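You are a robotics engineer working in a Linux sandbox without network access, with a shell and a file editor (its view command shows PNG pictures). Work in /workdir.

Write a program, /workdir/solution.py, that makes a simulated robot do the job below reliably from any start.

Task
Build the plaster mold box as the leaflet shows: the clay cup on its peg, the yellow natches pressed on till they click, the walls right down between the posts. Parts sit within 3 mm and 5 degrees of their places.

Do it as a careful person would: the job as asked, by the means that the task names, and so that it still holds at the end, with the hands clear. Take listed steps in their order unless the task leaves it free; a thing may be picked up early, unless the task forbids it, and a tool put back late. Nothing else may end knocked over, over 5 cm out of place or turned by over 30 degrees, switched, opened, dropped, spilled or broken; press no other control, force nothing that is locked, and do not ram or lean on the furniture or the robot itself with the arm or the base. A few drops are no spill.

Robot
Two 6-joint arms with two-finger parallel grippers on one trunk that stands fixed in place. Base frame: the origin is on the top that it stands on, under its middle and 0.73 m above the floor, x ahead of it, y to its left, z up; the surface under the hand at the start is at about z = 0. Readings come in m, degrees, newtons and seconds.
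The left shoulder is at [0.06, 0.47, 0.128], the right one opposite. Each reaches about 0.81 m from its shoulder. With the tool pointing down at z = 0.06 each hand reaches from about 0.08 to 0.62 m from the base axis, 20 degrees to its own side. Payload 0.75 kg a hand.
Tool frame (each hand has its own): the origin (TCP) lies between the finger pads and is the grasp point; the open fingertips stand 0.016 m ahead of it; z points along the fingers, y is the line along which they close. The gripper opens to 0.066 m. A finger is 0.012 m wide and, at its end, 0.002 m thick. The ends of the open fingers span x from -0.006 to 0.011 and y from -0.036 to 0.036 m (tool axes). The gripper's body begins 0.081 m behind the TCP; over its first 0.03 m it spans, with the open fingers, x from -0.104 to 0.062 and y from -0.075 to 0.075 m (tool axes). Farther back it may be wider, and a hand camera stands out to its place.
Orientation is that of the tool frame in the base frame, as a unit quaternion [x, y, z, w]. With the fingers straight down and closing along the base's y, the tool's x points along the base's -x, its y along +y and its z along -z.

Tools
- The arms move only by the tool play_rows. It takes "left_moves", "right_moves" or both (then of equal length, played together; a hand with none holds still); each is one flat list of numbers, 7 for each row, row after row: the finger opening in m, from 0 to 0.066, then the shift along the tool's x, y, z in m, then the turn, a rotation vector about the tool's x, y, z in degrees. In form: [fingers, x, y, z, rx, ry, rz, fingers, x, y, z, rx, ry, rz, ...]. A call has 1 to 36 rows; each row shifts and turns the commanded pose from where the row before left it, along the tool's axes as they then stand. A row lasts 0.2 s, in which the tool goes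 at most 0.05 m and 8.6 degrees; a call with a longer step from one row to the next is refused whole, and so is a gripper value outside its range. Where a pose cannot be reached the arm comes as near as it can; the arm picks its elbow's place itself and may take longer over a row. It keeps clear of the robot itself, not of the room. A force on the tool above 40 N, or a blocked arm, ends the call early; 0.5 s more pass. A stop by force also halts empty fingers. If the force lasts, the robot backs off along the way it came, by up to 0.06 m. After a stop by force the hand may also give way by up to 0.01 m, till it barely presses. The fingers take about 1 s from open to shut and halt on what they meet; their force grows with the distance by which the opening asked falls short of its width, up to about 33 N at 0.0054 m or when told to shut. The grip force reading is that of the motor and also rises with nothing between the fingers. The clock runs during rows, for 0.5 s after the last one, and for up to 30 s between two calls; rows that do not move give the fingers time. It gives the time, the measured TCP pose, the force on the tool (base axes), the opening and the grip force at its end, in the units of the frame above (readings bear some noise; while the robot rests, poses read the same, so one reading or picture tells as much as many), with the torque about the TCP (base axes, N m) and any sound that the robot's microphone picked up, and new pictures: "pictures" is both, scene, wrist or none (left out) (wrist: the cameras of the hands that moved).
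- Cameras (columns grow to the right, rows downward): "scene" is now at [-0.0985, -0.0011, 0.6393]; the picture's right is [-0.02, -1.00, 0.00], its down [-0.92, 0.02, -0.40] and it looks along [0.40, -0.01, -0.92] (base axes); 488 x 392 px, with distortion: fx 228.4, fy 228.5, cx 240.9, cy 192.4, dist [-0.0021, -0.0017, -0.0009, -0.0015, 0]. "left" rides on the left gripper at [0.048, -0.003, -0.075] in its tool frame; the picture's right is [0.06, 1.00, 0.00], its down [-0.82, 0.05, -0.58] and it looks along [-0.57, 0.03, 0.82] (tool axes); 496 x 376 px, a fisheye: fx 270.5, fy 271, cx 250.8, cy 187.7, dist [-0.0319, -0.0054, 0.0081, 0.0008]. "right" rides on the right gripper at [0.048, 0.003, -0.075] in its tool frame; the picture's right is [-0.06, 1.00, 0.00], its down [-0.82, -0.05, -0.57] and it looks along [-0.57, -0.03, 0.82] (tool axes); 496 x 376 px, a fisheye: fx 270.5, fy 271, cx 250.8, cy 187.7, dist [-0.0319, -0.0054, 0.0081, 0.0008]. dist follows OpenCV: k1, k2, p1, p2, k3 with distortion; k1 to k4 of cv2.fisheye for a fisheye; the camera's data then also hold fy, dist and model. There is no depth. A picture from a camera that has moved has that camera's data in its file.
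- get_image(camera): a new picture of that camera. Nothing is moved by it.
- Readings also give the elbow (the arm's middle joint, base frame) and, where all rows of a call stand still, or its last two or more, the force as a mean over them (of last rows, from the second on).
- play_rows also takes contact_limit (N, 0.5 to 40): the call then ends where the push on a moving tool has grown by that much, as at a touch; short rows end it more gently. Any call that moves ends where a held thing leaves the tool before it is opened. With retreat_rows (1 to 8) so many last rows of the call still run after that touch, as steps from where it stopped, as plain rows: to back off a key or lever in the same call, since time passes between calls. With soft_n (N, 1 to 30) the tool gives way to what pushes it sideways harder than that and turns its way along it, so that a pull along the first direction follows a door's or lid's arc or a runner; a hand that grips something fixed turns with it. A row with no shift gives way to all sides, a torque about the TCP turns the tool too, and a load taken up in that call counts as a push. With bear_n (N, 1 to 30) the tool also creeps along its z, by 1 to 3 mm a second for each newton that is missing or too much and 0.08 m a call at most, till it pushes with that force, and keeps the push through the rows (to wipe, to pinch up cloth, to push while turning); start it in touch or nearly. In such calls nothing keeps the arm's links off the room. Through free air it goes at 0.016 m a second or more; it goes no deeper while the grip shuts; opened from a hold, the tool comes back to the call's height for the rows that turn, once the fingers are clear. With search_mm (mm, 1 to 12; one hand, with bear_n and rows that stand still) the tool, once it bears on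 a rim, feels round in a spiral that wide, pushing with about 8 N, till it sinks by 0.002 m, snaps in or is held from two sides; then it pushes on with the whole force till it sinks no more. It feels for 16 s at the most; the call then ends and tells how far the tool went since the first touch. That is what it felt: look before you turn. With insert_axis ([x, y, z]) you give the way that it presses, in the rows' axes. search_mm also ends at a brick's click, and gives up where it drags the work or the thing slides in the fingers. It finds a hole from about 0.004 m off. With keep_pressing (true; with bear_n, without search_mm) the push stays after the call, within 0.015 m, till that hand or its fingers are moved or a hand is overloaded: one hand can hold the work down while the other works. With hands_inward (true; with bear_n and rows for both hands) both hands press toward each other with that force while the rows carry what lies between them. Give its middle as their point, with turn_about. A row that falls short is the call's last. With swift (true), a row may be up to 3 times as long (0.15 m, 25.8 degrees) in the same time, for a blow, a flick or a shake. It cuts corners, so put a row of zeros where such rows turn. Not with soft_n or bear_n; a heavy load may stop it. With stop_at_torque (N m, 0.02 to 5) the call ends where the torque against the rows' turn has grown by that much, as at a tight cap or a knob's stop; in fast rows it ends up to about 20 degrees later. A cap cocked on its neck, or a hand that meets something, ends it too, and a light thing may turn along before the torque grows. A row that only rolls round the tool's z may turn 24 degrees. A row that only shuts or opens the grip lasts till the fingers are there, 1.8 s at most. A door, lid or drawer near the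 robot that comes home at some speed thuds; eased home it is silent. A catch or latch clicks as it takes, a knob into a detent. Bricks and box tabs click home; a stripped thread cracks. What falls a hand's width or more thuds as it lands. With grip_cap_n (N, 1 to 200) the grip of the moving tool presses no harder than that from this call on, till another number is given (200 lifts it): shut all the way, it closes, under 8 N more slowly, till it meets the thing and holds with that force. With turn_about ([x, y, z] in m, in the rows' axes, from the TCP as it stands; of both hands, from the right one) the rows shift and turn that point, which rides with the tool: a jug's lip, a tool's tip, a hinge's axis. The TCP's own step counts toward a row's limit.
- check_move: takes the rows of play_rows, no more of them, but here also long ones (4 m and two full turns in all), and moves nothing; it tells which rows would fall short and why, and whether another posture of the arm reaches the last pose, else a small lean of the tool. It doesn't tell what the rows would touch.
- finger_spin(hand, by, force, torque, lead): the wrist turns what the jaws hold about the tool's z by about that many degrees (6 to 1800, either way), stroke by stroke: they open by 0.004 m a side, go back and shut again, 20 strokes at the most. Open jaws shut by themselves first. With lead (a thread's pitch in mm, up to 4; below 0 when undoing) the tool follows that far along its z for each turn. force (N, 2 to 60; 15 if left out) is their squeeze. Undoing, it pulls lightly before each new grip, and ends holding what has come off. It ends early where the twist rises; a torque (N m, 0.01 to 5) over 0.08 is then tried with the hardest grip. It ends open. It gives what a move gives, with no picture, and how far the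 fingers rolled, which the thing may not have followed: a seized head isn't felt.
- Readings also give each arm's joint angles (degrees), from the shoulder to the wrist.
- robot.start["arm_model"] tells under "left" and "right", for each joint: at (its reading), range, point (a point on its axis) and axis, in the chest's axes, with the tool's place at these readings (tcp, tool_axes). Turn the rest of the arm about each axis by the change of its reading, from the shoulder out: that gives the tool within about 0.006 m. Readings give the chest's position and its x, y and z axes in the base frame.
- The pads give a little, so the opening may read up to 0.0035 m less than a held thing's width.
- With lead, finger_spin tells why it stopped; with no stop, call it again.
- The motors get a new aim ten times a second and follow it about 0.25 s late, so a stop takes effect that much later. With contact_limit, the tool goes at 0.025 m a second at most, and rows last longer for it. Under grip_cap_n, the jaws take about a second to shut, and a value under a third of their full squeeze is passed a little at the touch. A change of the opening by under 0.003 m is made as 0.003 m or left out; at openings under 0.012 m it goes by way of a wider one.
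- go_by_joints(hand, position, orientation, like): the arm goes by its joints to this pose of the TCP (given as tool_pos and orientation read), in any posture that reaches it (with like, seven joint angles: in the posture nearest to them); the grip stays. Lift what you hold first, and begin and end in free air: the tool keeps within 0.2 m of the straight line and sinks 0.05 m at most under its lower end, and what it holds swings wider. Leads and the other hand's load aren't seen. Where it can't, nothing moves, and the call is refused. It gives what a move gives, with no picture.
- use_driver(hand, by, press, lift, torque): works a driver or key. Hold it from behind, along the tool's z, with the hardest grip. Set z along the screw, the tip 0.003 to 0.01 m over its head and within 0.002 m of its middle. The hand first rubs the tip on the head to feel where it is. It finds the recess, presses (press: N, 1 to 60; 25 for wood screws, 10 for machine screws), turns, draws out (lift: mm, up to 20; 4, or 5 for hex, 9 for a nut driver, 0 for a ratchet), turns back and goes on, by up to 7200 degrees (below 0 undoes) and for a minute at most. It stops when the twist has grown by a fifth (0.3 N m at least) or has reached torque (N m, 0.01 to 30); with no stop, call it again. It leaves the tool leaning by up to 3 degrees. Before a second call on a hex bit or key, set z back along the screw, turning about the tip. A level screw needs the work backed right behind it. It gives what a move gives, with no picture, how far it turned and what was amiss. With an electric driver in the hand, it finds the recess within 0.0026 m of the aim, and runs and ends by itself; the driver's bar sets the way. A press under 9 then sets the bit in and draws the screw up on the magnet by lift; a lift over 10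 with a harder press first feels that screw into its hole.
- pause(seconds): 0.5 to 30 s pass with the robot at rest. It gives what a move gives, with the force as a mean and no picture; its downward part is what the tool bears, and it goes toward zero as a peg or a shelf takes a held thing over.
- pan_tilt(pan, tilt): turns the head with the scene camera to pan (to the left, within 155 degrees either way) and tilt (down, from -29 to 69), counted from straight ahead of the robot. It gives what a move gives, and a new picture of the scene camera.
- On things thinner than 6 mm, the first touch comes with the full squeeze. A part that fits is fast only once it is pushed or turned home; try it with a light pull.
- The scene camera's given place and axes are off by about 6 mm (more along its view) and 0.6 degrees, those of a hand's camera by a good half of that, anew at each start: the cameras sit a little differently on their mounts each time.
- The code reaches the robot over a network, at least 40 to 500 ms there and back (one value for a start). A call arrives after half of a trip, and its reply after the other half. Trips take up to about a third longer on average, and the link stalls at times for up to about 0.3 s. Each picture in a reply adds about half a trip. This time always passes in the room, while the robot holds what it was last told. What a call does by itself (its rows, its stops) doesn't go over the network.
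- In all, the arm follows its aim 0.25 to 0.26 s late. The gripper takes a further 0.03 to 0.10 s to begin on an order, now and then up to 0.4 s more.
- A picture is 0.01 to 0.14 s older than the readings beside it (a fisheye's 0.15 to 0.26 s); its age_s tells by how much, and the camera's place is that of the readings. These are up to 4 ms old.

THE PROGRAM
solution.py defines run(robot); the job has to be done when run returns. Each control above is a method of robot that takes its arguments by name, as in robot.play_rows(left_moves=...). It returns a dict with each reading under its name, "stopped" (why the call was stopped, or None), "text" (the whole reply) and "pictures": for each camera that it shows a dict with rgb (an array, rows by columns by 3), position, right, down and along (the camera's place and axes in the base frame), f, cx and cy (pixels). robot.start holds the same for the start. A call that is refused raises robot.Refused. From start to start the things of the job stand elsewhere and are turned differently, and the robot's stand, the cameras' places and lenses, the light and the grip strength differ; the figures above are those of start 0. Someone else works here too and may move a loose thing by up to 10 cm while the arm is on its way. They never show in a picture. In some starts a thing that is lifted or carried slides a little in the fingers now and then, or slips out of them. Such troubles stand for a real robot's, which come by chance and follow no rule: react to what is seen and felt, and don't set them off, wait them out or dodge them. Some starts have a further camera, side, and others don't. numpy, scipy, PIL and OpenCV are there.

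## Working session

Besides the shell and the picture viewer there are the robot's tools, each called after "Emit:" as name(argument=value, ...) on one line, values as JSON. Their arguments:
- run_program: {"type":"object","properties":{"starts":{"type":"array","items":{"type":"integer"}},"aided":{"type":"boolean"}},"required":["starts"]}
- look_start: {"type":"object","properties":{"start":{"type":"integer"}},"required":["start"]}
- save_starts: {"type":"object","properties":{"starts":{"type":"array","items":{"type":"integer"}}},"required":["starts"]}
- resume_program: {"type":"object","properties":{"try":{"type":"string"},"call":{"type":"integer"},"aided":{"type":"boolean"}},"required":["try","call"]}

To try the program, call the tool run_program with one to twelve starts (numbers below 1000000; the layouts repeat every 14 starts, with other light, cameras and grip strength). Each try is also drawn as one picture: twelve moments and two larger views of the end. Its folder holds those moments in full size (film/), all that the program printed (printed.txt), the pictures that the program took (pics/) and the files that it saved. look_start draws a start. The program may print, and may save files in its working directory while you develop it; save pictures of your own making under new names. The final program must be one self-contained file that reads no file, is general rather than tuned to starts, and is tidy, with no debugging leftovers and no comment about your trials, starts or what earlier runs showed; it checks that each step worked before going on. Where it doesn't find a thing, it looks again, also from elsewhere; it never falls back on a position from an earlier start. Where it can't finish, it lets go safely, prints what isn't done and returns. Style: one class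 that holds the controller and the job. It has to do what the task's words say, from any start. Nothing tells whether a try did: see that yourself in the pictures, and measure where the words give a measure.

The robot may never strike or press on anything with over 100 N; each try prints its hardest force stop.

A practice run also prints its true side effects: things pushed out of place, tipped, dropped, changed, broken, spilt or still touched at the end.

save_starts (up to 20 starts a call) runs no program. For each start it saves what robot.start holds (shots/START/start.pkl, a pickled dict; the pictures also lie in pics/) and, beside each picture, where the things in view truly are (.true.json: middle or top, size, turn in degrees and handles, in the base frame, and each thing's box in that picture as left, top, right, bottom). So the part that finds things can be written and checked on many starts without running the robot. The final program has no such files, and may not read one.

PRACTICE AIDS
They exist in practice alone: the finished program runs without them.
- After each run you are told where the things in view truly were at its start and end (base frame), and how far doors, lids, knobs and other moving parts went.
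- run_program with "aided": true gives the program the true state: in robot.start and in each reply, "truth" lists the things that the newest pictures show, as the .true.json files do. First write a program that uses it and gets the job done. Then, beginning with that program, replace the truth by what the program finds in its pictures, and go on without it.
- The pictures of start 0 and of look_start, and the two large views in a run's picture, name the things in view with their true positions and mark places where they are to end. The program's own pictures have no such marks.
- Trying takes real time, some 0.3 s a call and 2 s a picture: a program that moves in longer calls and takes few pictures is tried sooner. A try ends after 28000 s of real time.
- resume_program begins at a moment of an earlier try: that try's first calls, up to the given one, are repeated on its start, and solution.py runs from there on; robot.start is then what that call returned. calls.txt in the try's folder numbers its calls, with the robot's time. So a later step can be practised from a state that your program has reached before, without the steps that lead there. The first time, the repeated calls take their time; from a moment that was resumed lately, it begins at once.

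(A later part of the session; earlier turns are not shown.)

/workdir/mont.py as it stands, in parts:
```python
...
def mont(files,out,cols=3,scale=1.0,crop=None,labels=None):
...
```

Emit:
run_program(starts=[87,88,89,90,91,92,93,94,95,96,97,98])

```text
start 87: the program ran to its end; ended at 862 s after 323 calls; force stops 0; side effects: none; picture: runs/039_start87/film.png
truly, at the start (base frame, m): clay cup model middle [0.006, 0.148, 0.027], turned -65.0 degrees; corner post middle [0.254, 0.15, 0.049], turned -59.0 degrees; corner post middle [0.201, 0.142, 0.049], turned -55.0 degrees; corner post middle [0.247, 0.33, 0.049], turned -91.0 degrees; corner post middle [0.33, 0.337, 0.049], turned -84.0 degrees; cottle wall middle [0.089, -0.189, 0.05], turned 10.0 degrees; cottle wall middle [0.097, -0.235, 0.05], turned 10.0 degrees; cottle wall middle [0.105, -0.28, 0.05], turned 10.0 degrees; cottle wall middle [0.113, -0.325, 0.05], turned 10.0 degrees; yellow natch middle [0.027, 0.213, 0.01], turned 81.0 degrees; yellow natch middle [0.044, 0.298, 0.01], turned 59.0 degrees; yellow natch middle [0.195, 0.426, 0.01], turned 103.0 degrees; totem leaflet middle [0.275, -0.751, 0.133], turned 0.0 degrees; glaze jar middle [0.645, -0.72, 0.053], turned 14.0 degrees; wall rack middle [0.101, -0.257, 0.012], turned -80.0 degrees
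truly, at the end (base frame, m): clay cup model middle [0.174, -0.018, 0.055], turned -2.0 degrees; corner post middle [0.244, 0.053, 0.059], turned -90.0 degrees; corner post middle [0.104, -0.087, 0.059], turned -180.0 degrees; corner post middle [0.244, -0.087, 0.059], turned 179.0 degrees; corner post middle [0.104, 0.053, 0.059], turned -180.0 degrees; cottle wall middle [0.245, -0.016, 0.066], turned 90.0 degrees; cottle wall middle [0.173, 0.053, 0.066], turned -180.0 degrees; cottle wall middle [0.104, -0.017, 0.066], turned 90.0 degrees; cottle wall middle [0.173, -0.087, 0.066], turned -180.0 degrees; yellow natch middle [0.21, -0.053, 0.038], turned 146.0 degrees; yellow natch middle [0.21, 0.019, 0.038], turned -166.0 degrees; yellow natch middle [0.138, 0.019, 0.038], turned -92.0 degrees; wall rack middle [0.101, -0.257, 0.012], turned -80.0 degrees; mold board middle [0.174, -0.017, 0.02], turned -90.0 degrees; mold box leaflet middle [0.417, 0.012, 0.133], turned -94.0 degrees; totem leaflet middle [0.275, -0.751, 0.133], turned 0.0 degrees
The mold box is built.

start 88: the program ran to its end; ended at 873 s after 351 calls; force stops 0; side effects: none; picture: runs/039_start88/film.png
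truly, at the start (base frame, m): clay cup model middle [0.055, 0.137, 0.027], turned -109.0 degrees; corner post middle [0.179, 0.212, 0.049], turned -65.0 degrees; corner post middle [0.205, 0.152, 0.049], turned -81.0 degrees; corner post middle [0.116, 0.306, 0.049], turned -104.0 degrees; corner post middle [0.246, 0.282, 0.049], turned -65.0 degrees; cottle wall middle [0.187, -0.224, 0.05], turned 31.0 degrees; cottle wall middle [0.211, -0.263, 0.05], turned 31.0 degrees; cottle wall middle [0.234, -0.303, 0.05], turned 31.0 degrees; cottle wall middle [0.258, -0.342, 0.05], turned 31.0 degrees; yellow natch middle [0.031, 0.297, 0.01], turned 59.0 degrees; yellow natch middle [0.024, 0.218, 0.01], turned 62.0 degrees; yellow natch middle [-0.022, 0.32, 0.01], turned 73.0 degrees; mold box leaflet middle [0.441, -0.067, 0.133], turned -90.0 degrees; mold board middle [0.174, -0.017, 0.02], turned -90.0 degrees; wall rack middle [0.223, -0.283, 0.012], turned -59.0 degrees; kit box leaflet middle [0.648, 0.033, 0.133], turned 90.0 degrees
truly, at the end (base frame, m): clay cup model middle [0.174, -0.016, 0.055], turned -108.0 degrees; corner post middle [0.244, -0.087, 0.059], turned -91.0 degrees; corner post middle [0.104, -0.087, 0.059], turned -90.0 degrees; corner post middle [0.104, 0.054, 0.059], turned -90.0 degrees; corner post middle [0.244, 0.053, 0.059], turned -89.0 degrees; cottle wall middle [0.104, -0.016, 0.066], turned 90.0 degrees; cottle wall middle [0.244, -0.016, 0.066], turned 90.0 degrees; cottle wall middle [0.173, 0.053, 0.066], turned -180.0 degrees; cottle wall middle [0.173, -0.087, 0.066], turned 0.0 degrees; yellow natch middle [0.138, 0.019, 0.038], turned -45.0 degrees; yellow natch middle [0.21, -0.053, 0.038], turned 150.0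 degrees; wall rack middle [0.222, -0.283, 0.012], turned -59.0 degrees; mold box leaflet middle [0.441, -0.067, 0.133], turned -90.0 degrees; mold board middle [0.174, -0.017, 0.02], turned -90.0 degrees; totem leaflet middle [0.275, -0.751, 0.133], turned 0.0 degrees
The mold box is built.

start 89: the program ran to its end; ended at 989 s after 351 calls; force stops 0; side effects: none; picture: runs/039_start89/film.png
truly, at the start (base frame, m): clay cup model middle [0.042, 0.198, 0.027], turned -104.0 degrees; corner post middle [0.133, 0.134, 0.049], turned -120.0 degrees; corner post middle [0.184, 0.188, 0.049], turned -102.0 degrees; corner post middle [0.292, 0.205, 0.049], turned -52.0 degrees; corner post middle [0.35, 0.37, 0.049], turned -70.0 degrees; cottle wall middle [0.083, -0.185, 0.05], turned -15.0 degrees; cottle wall middle [0.071, -0.23, 0.05], turned -15.0 degrees; cottle wall middle [0.059, -0.274, 0.05], turned -15.0 degrees; cottle wall middle [0.047, -0.319, 0.05], turned -15.0 degrees; yellow natch middle [0.012, 0.261, 0.01], turned 65.0 degrees; yellow natch middle [-0.014, 0.334, 0.01], turned 107.0 degrees; yellow natch middle [0.202, 0.367, 0.01], turned 62.0 degrees; totem leaflet middle [0.275, -0.751, 0.133], turned 0.0 degrees; glaze jar middle [0.645, -0.72, 0.053], turned 14.0 degrees; mold box leaflet middle [0.397, -0.05, 0.133], turned -91.0 degrees; wall rack middle [0.065, -0.252, 0.012], turned -105.0 degrees
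truly, at the end (base frame, m): clay cup model middle [0.174, -0.016, 0.055], turned -73.0 degrees; corner post middle [0.244, 0.053, 0.059], turned -90.0 degrees; corner post middle [0.244, -0.087, 0.059], turned -91.0 degrees; corner post middle [0.104, 0.053, 0.059], turned 180.0 degrees; corner post middle [0.104, -0.087, 0.059], turned -179.0 degrees; cottle wall middle [0.174, 0.053, 0.066], turned 0.0 degrees; cottle wall middle [0.104, -0.017, 0.066], turned -90.0 degrees; cottle wall middle [0.244, -0.017, 0.066], turned -90.0 degrees; cottle wall middle [0.173, -0.086, 0.066], turned 0.0 degrees; yellow natch middle [0.21, -0.053, 0.038], turned 121.0 degrees; yellow natch middle [0.21, 0.019, 0.038], turned -90.0 degrees; yellow natch middle [0.138, 0.019, 0.038], turned -118.0 degrees; wall rack middle [0.065, -0.253, 0.012], turned -105.0 degrees; mold box leaflet middle [0.397, -0.05, 0.133], turned -91.0 degrees; mold board middle [0.174, -0.017, 0.02], turned -90.0 degrees; totem leaflet middle [0.275, -0.751, 0.133], turned 0.0 degrees
The mold box is built.

start 90: the program ran to its end; ended at 970 s after 387 calls; force stops 0; side effects: none; picture: runs/039_start90/film.png
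truly, at the start (base frame, m): clay cup model middle [0.07, 0.225, 0.027], turned -112.0 degrees; corner post middle [0.154, 0.172, 0.049], turned -122.0 degrees; corner post middle [0.229, 0.257, 0.049], turned -124.0 degrees; corner post middle [0.209, 0.393, 0.049], turned -107.0 degrees; corner post middle [0.36, 0.312, 0.049], turned -85.0 degrees; cottle wall middle [0.155, -0.22, 0.05], turned 16.0 degrees; cottle wall middle [0.168, -0.265, 0.05], turned 16.0 degrees; cottle wall middle [0.181, -0.309, 0.05], turned 16.0 degrees; cottle wall middle [0.194, -0.353, 0.05], turned 16.0 degrees; yellow natch middle [-0.004, 0.32, 0.01], turned 91.0 degrees; yellow natch middle [-0.006, 0.362, 0.01], turned 92.0 degrees; yellow natch middle [0.172, 0.342, 0.01], turned 122.0 degrees; totem leaflet middle [0.275, -0.701, 0.133], turned 0.0 degrees; wall rack middle [0.175, -0.287, 0.012], turned -74.0 degrees; glaze jar middle [0.645, -0.67, 0.053], turned 14.0 degrees; glaze jar middle [0.76, -0.655, 0.053], turned 0.0 degrees
truly, at the end (base frame, m): clay cup model middle [0.174, 0.033, 0.055], turned -91.0 degrees; corner post middle [0.244, 0.104, 0.059], turned -180.0 degrees; corner post middle [0.244, -0.037, 0.059], turned 180.0 degrees; corner post middle [0.104, -0.037, 0.059], turned -90.0 degrees; corner post middle [0.104, 0.103, 0.059], turned 90.0 degrees; cottle wall middle [0.244, 0.034, 0.066], turned 90.0 degrees; cottle wall middle [0.173, 0.103, 0.066], turned -180.0 degrees; cottle wall middle [0.174, -0.036, 0.066], turned 0.0 degrees; cottle wall middle [0.104, 0.034, 0.066], turned 90.0 degrees; yellow natch middle [0.21, -0.003, 0.038], turned 167.0 degrees; yellow natch middle [0.138, 0.069, 0.038], turned 3.0 degrees; wall rack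 middle [0.175, -0.286, 0.012], turned -74.0 degrees; totem leaflet middle [0.275, -0.701, 0.133], turned 0.0 degrees; mold board middle [0.174, 0.033, 0.02], turned -90.0 degrees; mold box leaflet middle [0.439, -0.033, 0.133], turned -90.0 degrees
Another attempt at the cup: the cup is not between the fingers.
Another attempt at the natch 2: the natch is no longer where it was.
The mold box is built.

start 91: the program ran to its end; ended at 954 s after 393 calls; force stops 0; side effects: none; picture: runs/039_start91/film.png
truly, at the start (base frame, m): clay cup model middle [0.013, 0.114, 0.027], turned -115.0 degrees; corner post middle [0.19, 0.125, 0.049], turned -66.0 degrees; corner post middle [0.278, 0.267, 0.049], turned -124.0 degrees; corner post middle [0.124, 0.307, 0.049], turned -105.0 degrees; corner post middle [0.332, 0.306, 0.049], turned -51.0 degrees; cottle wall middle [0.182, -0.2, 0.05], turned -11.0 degrees; cottle wall middle [0.173, -0.245, 0.05], turned -11.0 degrees; cottle wall middle [0.164, -0.29, 0.05], turned -11.0 degrees; cottle wall middle [0.155, -0.335, 0.05], turned -11.0 degrees; yellow natch middle [0.126, 0.152, 0.01], turned 99.0 degrees; yellow natch middle [0.076, 0.337, 0.01], turned 123.0 degrees; yellow natch middle [0.029, 0.273, 0.01], turned 126.0 degrees; totem leaflet middle [0.275, -0.751, 0.133], turned 0.0 degrees; wall rack middle [0.168, -0.267, 0.012], turned -101.0 degrees; glaze jar middle [0.645, -0.72, 0.053], turned 14.0 degrees; mold box leaflet middle [0.431, -0.106, 0.133], turned -90.0 degrees
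truly, at the end (base frame, m): clay cup model middle [0.174, -0.017, 0.055], turned 50.0 degrees; corner post middle [0.244, -0.087, 0.059], turned -90.0 degrees; corner post middle [0.104, 0.053, 0.059], turned 180.0 degrees; corner post middle [0.104, -0.087, 0.059], turned -90.0 degrees; corner post middle [0.244, 0.053, 0.059], turned 0.0 degrees; cottle wall middle [0.173, 0.054, 0.066], turned -180.0 degrees; cottle wall middle [0.103, -0.017, 0.066], turned 90.0 degrees; cottle wall middle [0.244, -0.016, 0.066], turned 90.0 degrees; cottle wall middle [0.173, -0.087, 0.066], turned -180.0 degrees; yellow natch middle [0.21, 0.019, 0.038], turned -154.0 degrees; yellow natch middle [0.138, 0.019, 0.038], turned 64.0 degrees; yellow natch middle [0.21, -0.053, 0.038], turned -179.0 degrees; wall rack middle [0.168, -0.267, 0.012], turned -102.0 degrees; mold box leaflet middle [0.431, -0.106, 0.133], turned -90.0 degrees; mold board middle [0.174, -0.017, 0.02], turned -90.0 degrees; totem leaflet middle [0.275, -0.751, 0.133], turned 0.0 degrees
Another attempt at the natch 3: no natch was ready to be taken.
The mold box is built.

start 92: the program ran to its end; ended at 857 s after 371 calls; force stops 0; side effects: none; picture: runs/039_start92/film.png
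truly, at the start (base frame, m): clay cup model middle [0.037, 0.226, 0.027], turned -59.0 degrees; corner post middle [0.169, 0.169, 0.049], turned -99.0 degrees; corner post middle [0.313, 0.29, 0.049], turned -100.0 degrees; corner post middle [0.236, 0.32, 0.049], turned -99.0 degrees; corner post middle [0.284, 0.406, 0.049], turned -52.0 degrees; cottle wall middle [0.206, -0.211, 0.05], turned -20.0 degrees; cottle wall middle [0.191, -0.254, 0.05], turned -20.0 degrees; cottle wall middle [0.175, -0.298, 0.05], turned -20.0 degrees; cottle wall middle [0.16, -0.341, 0.05], turned -20.0 degrees; yellow natch middle [0.169, 0.217, 0.01], turned 76.0 degrees; yellow natch middle [0.06, 0.293, 0.01], turned 93.0 degrees; yellow natch middle [0.032, 0.347, 0.01], turned 68.0 degrees; mold box leaflet middle [0.41, -0.022, 0.133], turned -94.0 degrees; mold board middle [0.174, 0.033, 0.02], turned -90.0 degrees; wall rack middle [0.183, -0.276, 0.012], turned -110.0 degrees; kit box leaflet middle [0.648, 0.083, 0.133], turned 90.0 degrees
truly, at the end (base frame, m): clay cup model middle [0.174, 0.034, 0.055], turned -43.0 degrees; corner post middle [0.244, -0.037, 0.059], turned -90.0 degrees; corner post middle [0.104, 0.103, 0.059], turned -90.0 degrees; corner post middle [0.104, -0.037, 0.059], turned -90.0 degrees; corner post middle [0.244, 0.103, 0.059], turned -90.0 degrees; cottle wall middle [0.173, -0.037, 0.066], turned 0.0 degrees; cottle wall middle [0.104, 0.034, 0.066], turned 90.0 degrees; cottle wall middle [0.173, 0.104, 0.066], turned 180.0 degrees; cottle wall middle [0.244, 0.033, 0.066], turned -90.0 degrees; yellow natch middle [0.21, -0.003, 0.038], turned 139.0 degrees; yellow natch middle [0.138, 0.069, 0.038], turned -37.0 degrees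; wall rack middle [0.183, -0.276, 0.012], turned -110.0 degrees; totem leaflet middle [0.275, -0.701, 0.133], turned 0.0 degrees; mold board middle [0.174, 0.033, 0.02], turned -90.0 degrees; mold box leaflet middle [0.41, -0.022, 0.133], turned -94.0 degrees
The mold box is built.

start 93: the program ran to its end; ended at 837 s after 336 calls; force stops 0; side effects: none; picture: runs/039_start93/film.png
truly, at the start (base frame, m): clay cup model middle [0.142, 0.244, 0.027], turned -82.0 degrees; corner post middle [0.155, 0.125, 0.049], turned -89.0 degrees; corner post middle [0.368, 0.153, 0.049], turned -108.0 degrees; corner post middle [0.244, 0.332, 0.049], turned -89.0 degrees; corner post middle [0.347, 0.253, 0.049], turned -66.0 degrees; cottle wall middle [0.239, -0.221, 0.05], turned -3.0 degrees; cottle wall middle [0.236, -0.267, 0.05], turned -3.0 degrees; cottle wall middle [0.234, -0.313, 0.05], turned -3.0 degrees; cottle wall middle [0.231, -0.359, 0.05], turned -3.0 degrees; yellow natch middle [0.015, 0.292, 0.01], turned 114.0 degrees; yellow natch middle [0.181, 0.362, 0.01], turned 83.0 degrees; yellow natch middle [0.124, 0.35, 0.01], turned 113.0 degrees; wall rack middle [0.235, -0.29, 0.012], turned -93.0 degrees; totem leaflet middle [0.275, -0.751, 0.133], turned 0.0 degrees; mold box leaflet middle [0.432, -0.146, 0.133], turned -89.0 degrees; glaze jar middle [0.645, -0.72, 0.053], turned 14.0 degrees
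truly, at the end (base frame, m): clay cup model middle [0.174, -0.018, 0.055], turned -82.0 degrees; corner post middle [0.244, -0.087, 0.059], turned -90.0 degrees; corner post middle [0.104, 0.053, 0.059], turned 180.0 degrees; corner post middle [0.104, -0.087, 0.059], turned 180.0 degrees; corner post middle [0.244, 0.053, 0.059], turned -90.0 degrees; cottle wall middle [0.243, -0.017, 0.066], turned 90.0 degrees; cottle wall middle [0.173, -0.087, 0.066], turned 0.0 degrees; cottle wall middle [0.103, -0.018, 0.066], turned 90.0 degrees; cottle wall middle [0.173, 0.054, 0.066], turned 180.0 degrees; yellow natch middle [0.21, -0.053, 0.038], turned 179.0 degrees; yellow natch middle [0.21, 0.019, 0.038], turned 178.0 degrees; yellow natch middle [0.138, 0.019, 0.038], turned -40.0 degrees; wall rack middle [0.235, -0.29, 0.012], turned -93.0 degrees; mold box leaflet middle [0.432, -0.146, 0.133], turned -89.0 degrees; mold board middle [0.174, -0.017, 0.02], turned -90.0 degrees; totem leaflet middle [0.275, -0.751, 0.133], turned 0.0 degrees
The mold box is built.

start 94: the program ran to its end; ended at 953 s after 355 calls; force stops 0; side effects: none; picture: runs/039_start94/film.png
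truly, at the start (base frame, m): clay cup model middle [0.04, 0.186, 0.027], turned -59.0 degrees; corner post middle [0.201, 0.159, 0.049], turned -84.0 degrees; corner post middle [0.314, 0.199, 0.049], turned -121.0 degrees; corner post middle [0.258, 0.309, 0.049], turned -53.0 degrees; corner post middle [0.197, 0.35, 0.049], turned -106.0 degrees; cottle wall middle [0.134, -0.216, 0.05], turned 32.0 degrees; cottle wall middle [0.158, -0.255, 0.05], turned 32.0 degrees; cottle wall middle [0.183, -0.294, 0.05], turned 32.0 degrees; cottle wall middle [0.207, -0.333, 0.05], turned 32.0 degrees; yellow natch middle [0.159, 0.209, 0.01], turned 103.0 degrees; yellow natch middle [0.089, 0.298, 0.01], turned 96.0 degrees; yellow natch middle [0.175, 0.302, 0.01], turned 91.0 degrees; totem leaflet middle [0.275, -0.751, 0.133], turned 0.0 degrees; wall rack middle [0.171, -0.274, 0.012], turned -58.0 degrees; glaze jar middle [0.645, -0.72, 0.053], turned 14.0 degrees; mold box leaflet middle [0.404, -0.1, 0.133], turned -95.0 degrees
truly, at the end (base frame, m): clay cup model middle [0.174, -0.016, 0.055], turned -29.0 degrees; corner post middle [0.244, -0.087, 0.059], turned -90.0 degrees; corner post middle [0.104, 0.053, 0.059], turned -90.0 degrees; corner post middle [0.104, -0.087, 0.059], turned -90.0 degrees; corner post middle [0.244, 0.053, 0.059], turned -180.0 degrees; cottle wall middle [0.174, -0.086, 0.066], turned 0.0 degrees; cottle wall middle [0.103, -0.016, 0.066], turned 90.0 degrees; cottle wall middle [0.244, -0.016, 0.066], turned 90.0 degrees; cottle wall middle [0.174, 0.053, 0.066], turned -180.0 degrees; yellow natch middle [0.21, 0.019, 0.038], turned -137.0 degrees; yellow natch middle [0.21, -0.053, 0.038], turned 122.0 degrees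; yellow natch middle [0.138, 0.019, 0.038], turned 1.0 degrees; wall rack middle [0.171, -0.274, 0.012], turned -58.0 degrees; mold box leaflet middle [0.404, -0.1, 0.133], turned -95.0 degrees; mold board middle [0.174, -0.017, 0.02], turned -90.0 degrees; totem leaflet middle [0.275, -0.751, 0.133], turned 0.0 degrees
Another attempt at the cup: the cup is no longer where it was.
The mold box is built.

start 95: the program ran to its end; ended at 883 s after 345 calls; force stops 0; side effects: none; picture: runs/039_start95/film.png
truly, at the start (base frame, m): clay cup model middle [0.036, 0.144, 0.027], turned -97.0 degrees; corner post middle [0.185, 0.131, 0.049], turned -112.0 degrees; corner post middle [0.364, 0.219, 0.049], turned -112.0 degrees; corner post middle [0.178, 0.347, 0.049], turned -102.0 degrees; corner post middle [0.287, 0.408, 0.049], turned -119.0 degrees; cottle wall middle [0.093, -0.187, 0.05], turned 21.0 degrees; cottle wall middle [0.11, -0.23, 0.05], turned 21.0 degrees; cottle wall middle [0.126, -0.273, 0.05], turned 21.0 degrees; cottle wall middle [0.143, -0.316, 0.05], turned 21.0 degrees; yellow natch middle [0.118, 0.313, 0.01], turned 64.0 degrees; yellow natch middle [0.015, 0.264, 0.01], turned 93.0 degrees; yellow natch middle [0.194, 0.254, 0.01], turned 116.0 degrees; totem leaflet middle [0.275, -0.751, 0.133], turned 0.0 degrees; glaze jar middle [0.645, -0.72, 0.053], turned 14.0 degrees; wall rack middle [0.118, -0.251, 0.012], turned -69.0 degrees; mold box leaflet middle [0.405, -0.069, 0.133], turned -95.0 degrees
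truly, at the end (base frame, m): clay cup model middle [0.175, -0.017, 0.055], turned -96.0 degrees; corner post middle [0.244, 0.053, 0.059], turned -180.0 degrees; corner post middle [0.104, 0.053, 0.059], turned 180.0 degrees; corner post middle [0.104, -0.087, 0.059], turned 180.0 degrees; corner post middle [0.244, -0.087, 0.059], turned 180.0 degrees; cottle wall middle [0.174, 0.053, 0.066], turned -180.0 degrees; cottle wall middle [0.173, -0.088, 0.066], turned 0.0 degrees; cottle wall middle [0.104, -0.017, 0.066], turned 90.0 degrees; cottle wall middle [0.245, -0.017, 0.066], turned 90.0 degrees; yellow natch middle [0.138, 0.019, 0.038], turned -60.0 degrees; yellow natch middle [0.21, 0.019, 0.038], turned -119.0 degrees; yellow natch middle [0.21, -0.053, 0.038], turned 128.0 degrees; wall rack middle [0.118, -0.25, 0.012], turned -69.0 degrees; mold box leaflet middle [0.405, -0.069, 0.133], turned -95.0 degrees; mold board middle [0.174, -0.017, 0.02], turned -90.0 degrees; totem leaflet middle [0.275, -0.751, 0.133], turned 0.0 degrees
The mold box is built.

start 96: the program ran to its end; ended at 1005 s after 374 calls; force stops 0; side effects: none; picture: runs/039_start96/film.png
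truly, at the start (base frame, m): clay cup model middle [0.13, 0.201, 0.027], turned -102.0 degrees; corner post middle [0.25, 0.209, 0.049], turned -114.0 degrees; corner post middle [0.241, 0.26, 0.049], turned -114.0 degrees; corner post middle [0.213, 0.348, 0.049], turned -96.0 degrees; corner post middle [0.32, 0.43, 0.049], turned -68.0 degrees; cottle wall middle [0.192, -0.214, 0.05], turned -37.0 degrees; cottle wall middle [0.165, -0.251, 0.05], turned -37.0 degrees; cottle wall middle [0.137, -0.287, 0.05], turned -37.0 degrees; cottle wall middle [0.109, -0.324, 0.05], turned -37.0 degrees; yellow natch middle [0.021, 0.199, 0.01], turned 93.0 degrees; yellow natch middle [0.154, 0.345, 0.01], turned 102.0 degrees; yellow natch middle [-0.02, 0.334, 0.01], turned 123.0 degrees; totem leaflet middle [0.275, -0.701, 0.133], turned 0.0 degrees; mold box leaflet middle [0.411, 0.106, 0.133], turned -90.0 degrees; glaze jar middle [0.645, -0.67, 0.053], turned 14.0 degrees; wall rack middle [0.151, -0.269, 0.012], turned -127.0 degrees
truly, at the end (base frame, m): clay cup model middle [0.173, 0.033, 0.055], turned -174.0 degrees; corner post middle [0.104, 0.103, 0.059], turned -90.0 degrees; corner post middle [0.244, 0.103, 0.059], turned -90.0 degrees; corner post middle [0.104, -0.037, 0.059], turned 0.0 degrees; corner post middle [0.244, -0.037, 0.059], turned 180.0 degrees; cottle wall middle [0.244, 0.034, 0.066], turned -90.0 degrees; cottle wall middle [0.173, 0.103, 0.066], turned 0.0 degrees; cottle wall middle [0.104, 0.034, 0.066], turned 90.0 degrees; cottle wall middle [0.174, -0.036, 0.066], turned 0.0 degrees; yellow natch middle [0.21, 0.069, 0.038], turned -120.0 degrees; yellow natch middle [0.138, 0.069, 0.038], turned -15.0 degrees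; yellow natch middle [0.21, -0.003, 0.038], turned -161.0 degrees; wall rack middle [0.15, -0.27, 0.012], turned -127.0 degrees; mold box leaflet middle [0.411, 0.106, 0.133], turned -90.0 degrees; totem leaflet middle [0.275, -0.701, 0.133], turned 0.0 degrees; mold board middle [0.174, 0.033, 0.02], turned -90.0 degrees
Another attempt at the cup: the cup is no longer where it was.
The mold box is built.

start 97: the program ran to its end; ended at 835 s after 331 calls; force stops 0; side effects: none; picture: runs/039_start97/film.png
truly, at the start (base frame, m): clay cup model middle [-0.001, 0.115, 0.027], turned -79.0 degrees; corner post middle [0.215, 0.138, 0.049], turned -79.0 degrees; corner post middle [0.232, 0.232, 0.049], turned -101.0 degrees; corner post middle [0.295, 0.184, 0.049], turned -73.0 degrees; corner post middle [0.225, 0.318, 0.049], turned -109.0 degrees; cottle wall middle [0.184, -0.212, 0.05], turned 4.0 degrees; cottle wall middle [0.187, -0.258, 0.05], turned 4.0 degrees; cottle wall middle [0.19, -0.303, 0.05], turned 4.0 degrees; cottle wall middle [0.193, -0.349, 0.05], turned 4.0 degrees; yellow natch middle [0.134, 0.234, 0.01], turned 122.0 degrees; yellow natch middle [0.161, 0.297, 0.01], turned 53.0 degrees; yellow natch middle [0.074, 0.336, 0.01], turned 70.0 degrees; mold box leaflet middle [0.42, -0.131, 0.133], turned -90.0 degrees; mold board middle [0.174, -0.017, 0.02], turned -90.0 degrees; wall rack middle [0.189, -0.28, 0.012], turned -86.0 degrees; kit box leaflet middle [0.648, 0.033, 0.133], turned 90.0 degrees
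truly, at the end (base frame, m): clay cup model middle [0.175, -0.016, 0.055], turned 145.0 degrees; corner post middle [0.244, -0.087, 0.059], turned -90.0 degrees; corner post middle [0.244, 0.053, 0.059], turned 180.0 degrees; corner post middle [0.104, 0.053, 0.059], turned -90.0 degrees; corner post middle [0.104, -0.087, 0.059], turned -180.0 degrees; cottle wall middle [0.174, -0.087, 0.066], turned 0.0 degrees; cottle wall middle [0.104, -0.016, 0.066], turned 90.0 degrees; cottle wall middle [0.243, -0.016, 0.066], turned 90.0 degrees; cottle wall middle [0.174, 0.054, 0.066], turned -180.0 degrees; yellow natch middle [0.21, -0.053, 0.038], turned 151.0 degrees; yellow natch middle [0.21, 0.019, 0.038], turned 118.0 degrees; yellow natch middle [0.138, 0.019, 0.038], turned -44.0 degrees; wall rack middle [0.188, -0.279, 0.012], turned -86.0 degrees; mold box leaflet middle [0.42, -0.131, 0.133], turned -90.0 degrees; mold board middle [0.174, -0.017, 0.02], turned -90.0 degrees; totem leaflet middle [0.275, -0.751, 0.133], turned 0.0 degrees
The mold box is built.

start 98: the program ran to its end; ended at 891 s after 356 calls; force stops 0; side effects: none; picture: runs/039_start98/film.png
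truly, at the start (base frame, m): clay cup model middle [0.124, 0.169, 0.027], turned -74.0 degrees; corner post middle [0.254, 0.139, 0.049], turned -51.0 degrees; corner post middle [0.203, 0.127, 0.049], turned -87.0 degrees; corner post middle [0.243, 0.249, 0.049], turned -60.0 degrees; corner post middle [0.204, 0.299, 0.049], turned -111.0 degrees; cottle wall middle [0.148, -0.192, 0.05], turned 0.0 degrees; cottle wall middle [0.148, -0.238, 0.05], turned 0.0 degrees; cottle wall middle [0.148, -0.284, 0.05], turned 0.0 degrees; cottle wall middle [0.148, -0.33, 0.05], turned 0.0 degrees; yellow natch middle [0.047, 0.253, 0.01], turned 85.0 degrees; yellow natch middle [0.148, 0.236, 0.01], turned 90.0 degrees; yellow natch middle [0.08, 0.313, 0.01], turned 88.0 degrees; totem leaflet middle [0.275, -0.751, 0.133], turned 0.0 degrees; wall rack middle [0.148, -0.261, 0.012], turned -90.0 degrees; glaze jar middle [0.645, -0.72, 0.053], turned 14.0 degrees; mold box leaflet middle [0.396, -0.089, 0.133], turned -88.0 degrees
truly, at the end (base frame, m): clay cup model middle [0.174, -0.016, 0.055], turned -71.0 degrees; corner post middle [0.104, 0.053, 0.059], turned -90.0 degrees; corner post middle [0.244, 0.053, 0.059], turned -180.0 degrees; corner post middle [0.104, -0.087, 0.059], turned -90.0 degrees; corner post middle [0.244, -0.087, 0.059], turned 179.0 degrees; cottle wall middle [0.244, -0.016, 0.066], turned 90.0 degrees; cottle wall middle [0.174, 0.054, 0.066], turned 180.0 degrees; cottle wall middle [0.104, -0.016, 0.066], turned 90.0 degrees; cottle wall middle [0.173, -0.086, 0.066], turned 180.0 degrees; yellow natch middle [0.21, -0.053, 0.038], turned 128.0 degrees; yellow natch middle [0.138, 0.019, 0.038], turned -30.0 degrees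; yellow natch middle [0.21, 0.019, 0.038], turned -137.0 degrees; wall rack middle [0.148, -0.262, 0.012], turned -90.0 degrees; mold box leaflet middle [0.396, -0.089, 0.133], turned -88.0 degrees; mold board middle [0.174, -0.017, 0.02], turned -90.0 degrees; totem leaflet middle [0.275, -0.751, 0.133], turned 0.0 degrees
Another attempt at the natch 3: the natch is no longer where it was.
The mold box is built.
```

```bash
cd /workdir; cp -r src src_039; cp solution.py solution_039.py; for s in 88 90 92; do ls runs/039_start$s/pics | tail -8 | tr '\n' ' '; echo; done; cat mont.py; for s in 87 88 89 90 91 92 93 94 95 96 97 98; do echo $s $(grep -c snap runs/039_start$s/calls.txt); done; sed -n 36,75p runs/039_start90/calls.txt | cut -c1-200
```

```text
396_right.json 396_right.png 398_right.json 398_right.png 399_right.json 399_right.png 400_right.json 400_right.png 
434_right.json 434_right.png 436_right.json 436_right.png 437_right.json 437_right.png 438_right.json 438_right.png 
417_right.json 417_right.png 419_right.json 419_right.png 420_right.json 420_right.png 421_right.json 421_right.png 
import sys,glob,os
from PIL import Image,ImageDraw
def mont(files,out,cols=3,scale=1.0,crop=None,labels=None):
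    ims=[Image.open(f).convert('RGB') if isinstance(f,str) else Image.fromarray(f).convert('RGB') for f in files]
    if crop: ims=[i.crop(crop) for i in ims]
    if scale!=1: ims=[i.resize((int(i.width*scale),int(i.height*scale)),Image.LANCZOS) for i in ims]
    W=max(i.width for i in ims);H=max(i.height for i in ims)
    m=Image.new('RGB',(W*cols,H*((len(ims)+cols-1)//cols)))
    for j,im in enumerate(ims):
        lab=labels[j] if labels else (os.path.basename(files[j])[:-4] if isinstance(files[j],str) else str(j))
        ImageDraw.Draw(im).text((3,im.height-12),lab,fill=(255,255,0))
        m.paste(im,((j%cols)*W,(j//cols)*H))
    m.save(out)
if __name__=='__main__':
    mont(sys.argv[3:],sys.argv[1],int(sys.argv[2]))
87 0
88 0
89 0
90 0
91 0
92 0
93 0
94 0
95 0
96 0
97 0
98 0
36 130.9 s play_rows
37 133.1 s play_rows
38 134.6 s play_rows
39 136.1 s play_rows
40 137.6 s play_rows
41 139.8 s play_rows
42 140.8 s go_by_joints
43 142.2 s play_rows
44 145.1 s play_rows
45 147.1 s play_rows
46 151.8 s play_rows
47 155.6 s play_rows
48 159.4 s play_rows
49 163.0 s play_rows
50 166.0 s play_rows
51 176.0 s check_move
52 176.2 s check_move
53 177.5 s play_rows
54 180.9 s play_rows
55 184.1 s play_rows
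56 186.3 s play_rows
57 187.7 s play_rows
58 189.2 s play_rows
59 190.7 s play_rows
60 194.7 s play_rows
61 195.2 s check_move
62 199.5 s play_rows
63 202.3 s play_rows
64 203.9 s play_rows
65 205.0 s play_rows
66 208.8 s play_rows
67 210.4 s play_rows
68 212.4 s play_rows
69 215.6 s play_rows
70 218.5 s check_move
71 218.8 s check_move
72 220.4 s play_rows
73 226.2 s play_rows
74 229.8 s play_rows
75 231.6 s play_rows
```

View /workdir/runs/039_start90/film.png

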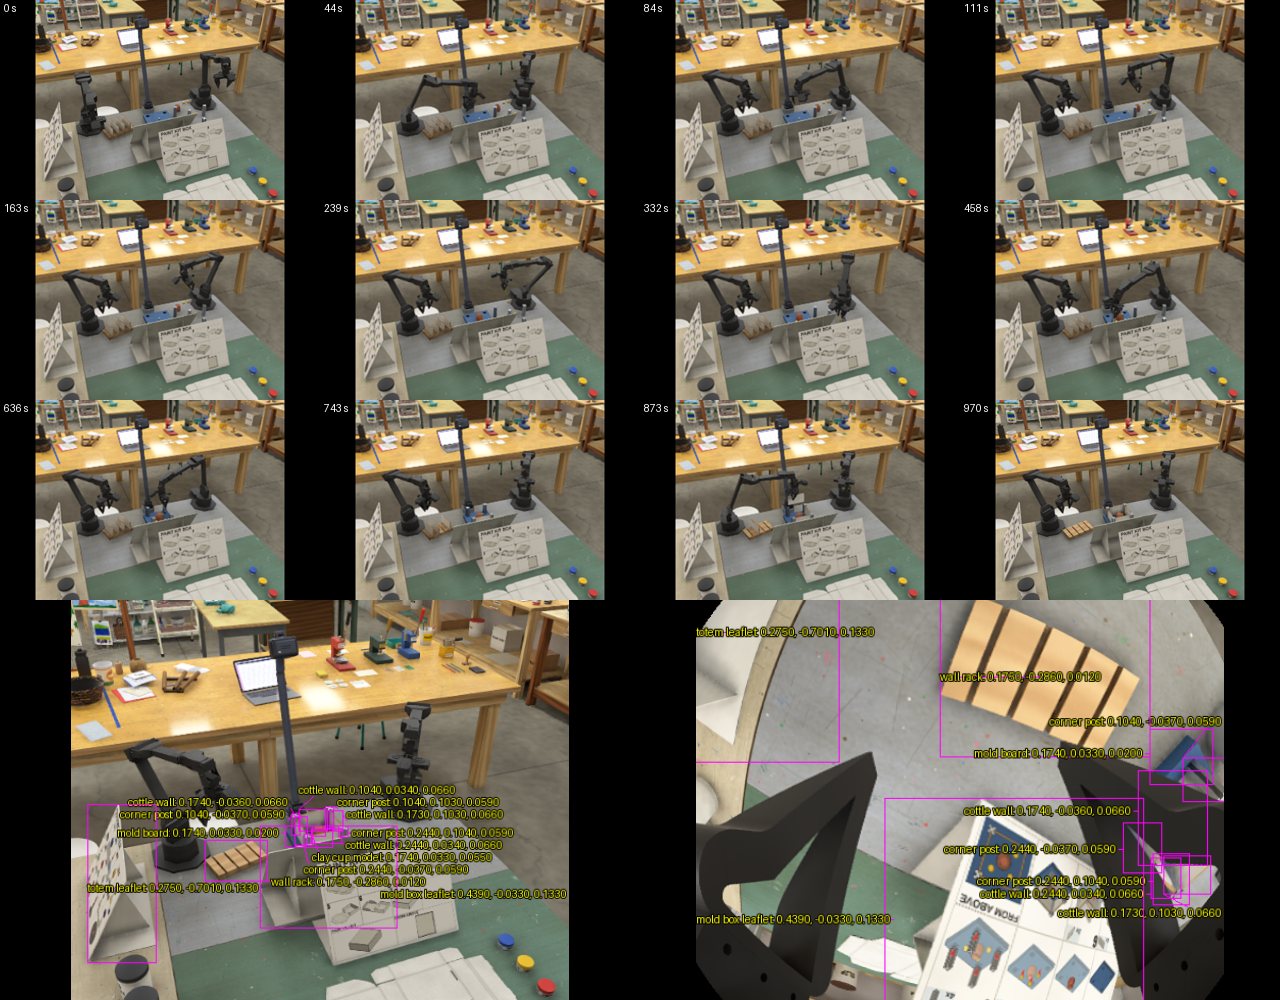

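```bash
cd /workdir && python3 - <<'EOF'
import glob,os
from mont import mont
fs=[];lb=[]
for s in range(87,99):
    f=sorted(glob.glob(f'runs/039_start{s}/pics/*_right.png'))[-3]
    fs.append(f); lb.append(f'{s} '+os.path.basename(f))
mont(fs,'v/end039.png',4,1.3,crop=(110,0,390,250),labels=lb)
fs=sorted(glob.glob('runs/039_start90/pics/*_left.png'))
sel=[f for f in fs if 50<=int(os.path.basename(f)[:3])<=80]
print([os.path.basename(f) for f in sel])
mont(sel[:16],'v/cup90.png',4,0.7)
EOF
```

```text
['053_left.png', '054_left.png', '059_left.png', '060_left.png', '064_left.png', '066_left.png', '068_left.png', '069_left.png', '070_left.png', '072_left.png', '077_left.png', '078_left.png']
```

View /workdir/v/end039.png

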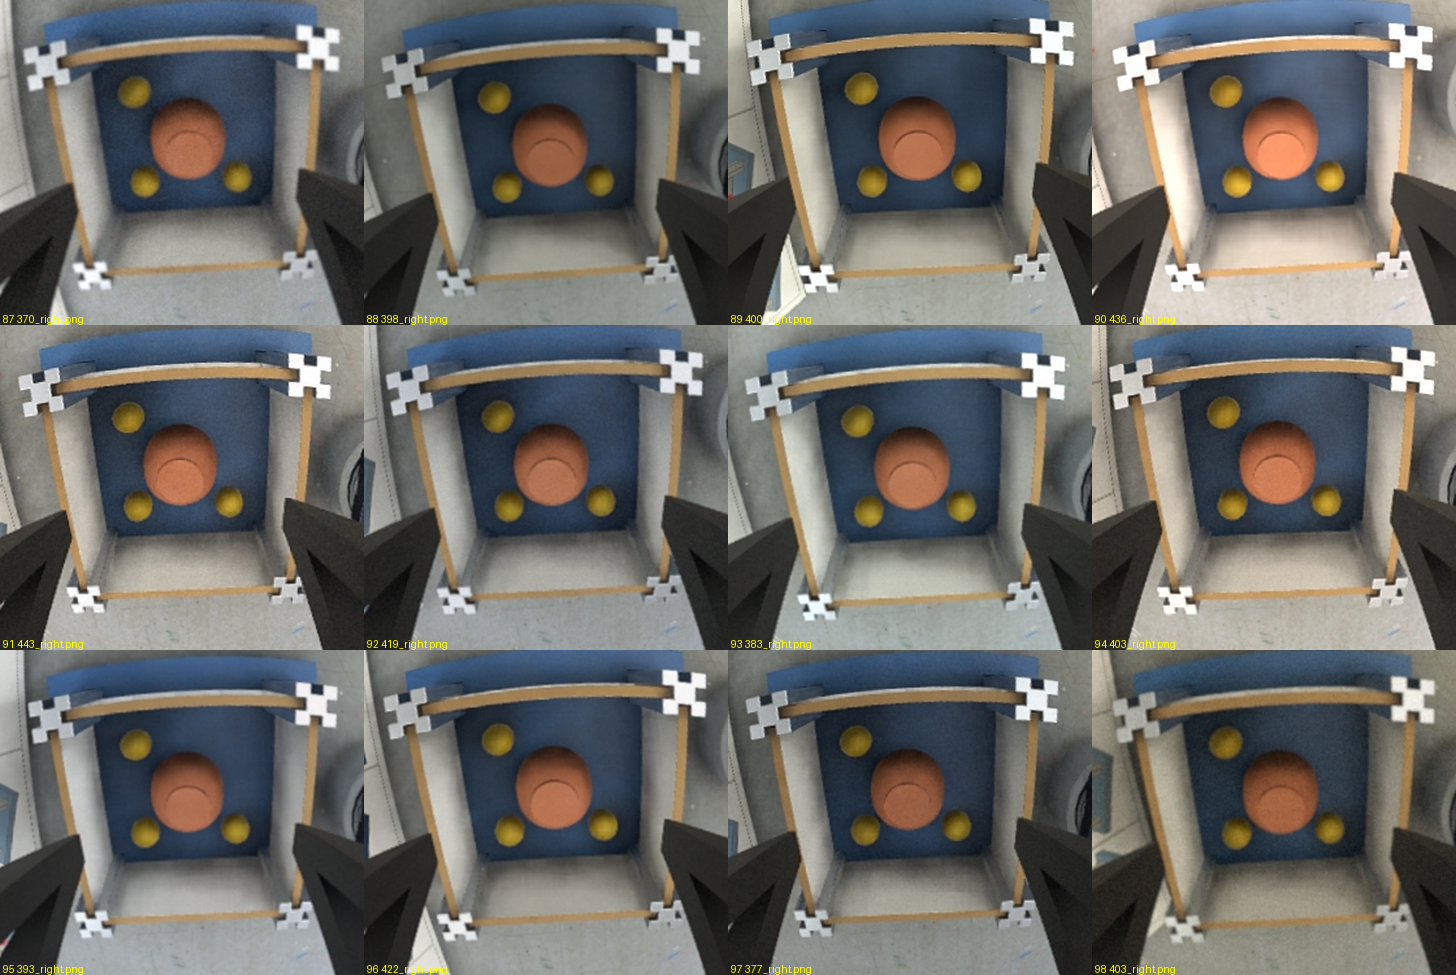

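View /workdir/v/cup90.png

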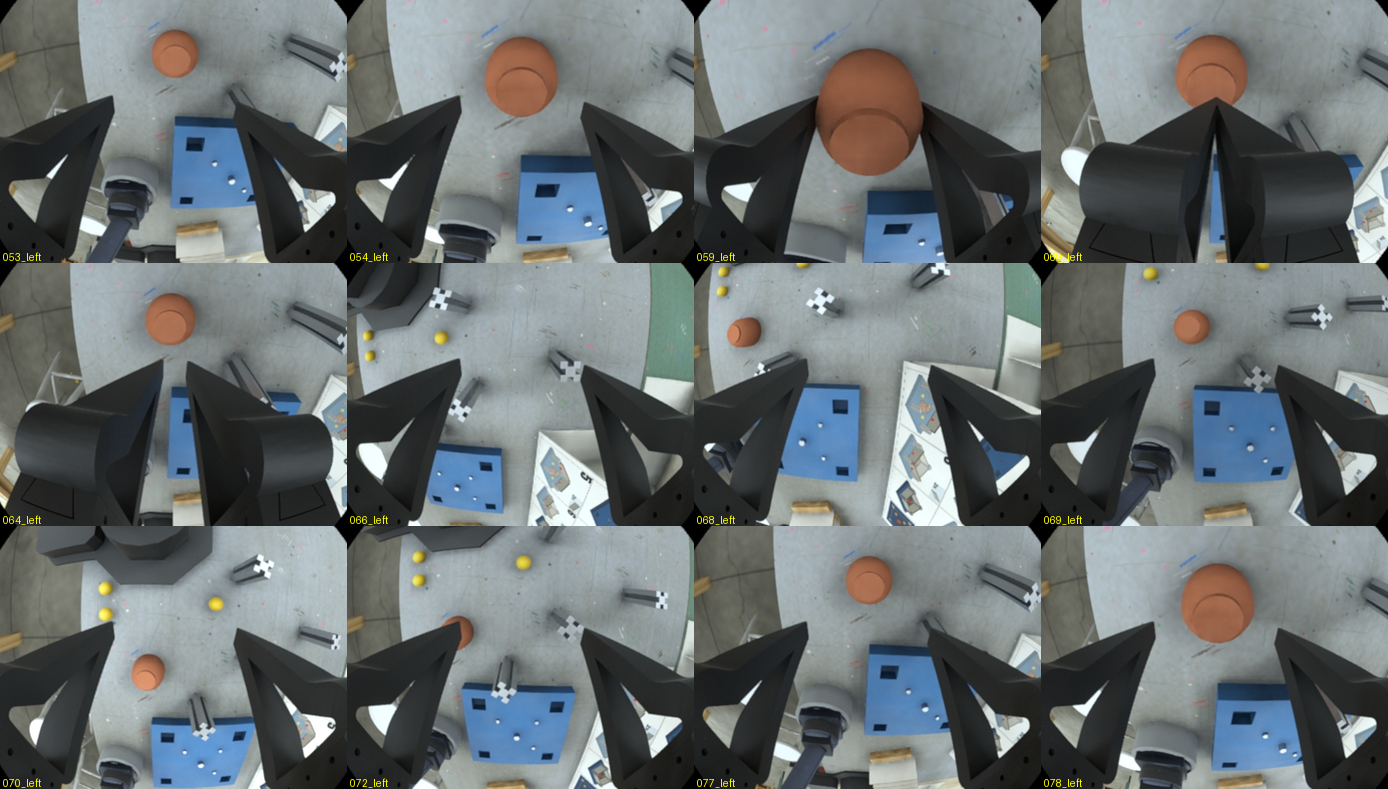

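```bash
cd /workdir && python3 - <<'EOF'
import glob,os
from mont import mont
fs=sorted(glob.glob('runs/039_start91/pics/*_left.png'))
sel=[f for f in fs if 120<=int(os.path.basename(f)[:3])<=185]
print(len(sel))
mont(sel[:30],'v/n91.png',6,0.5)
EOF
```

```text
23
```

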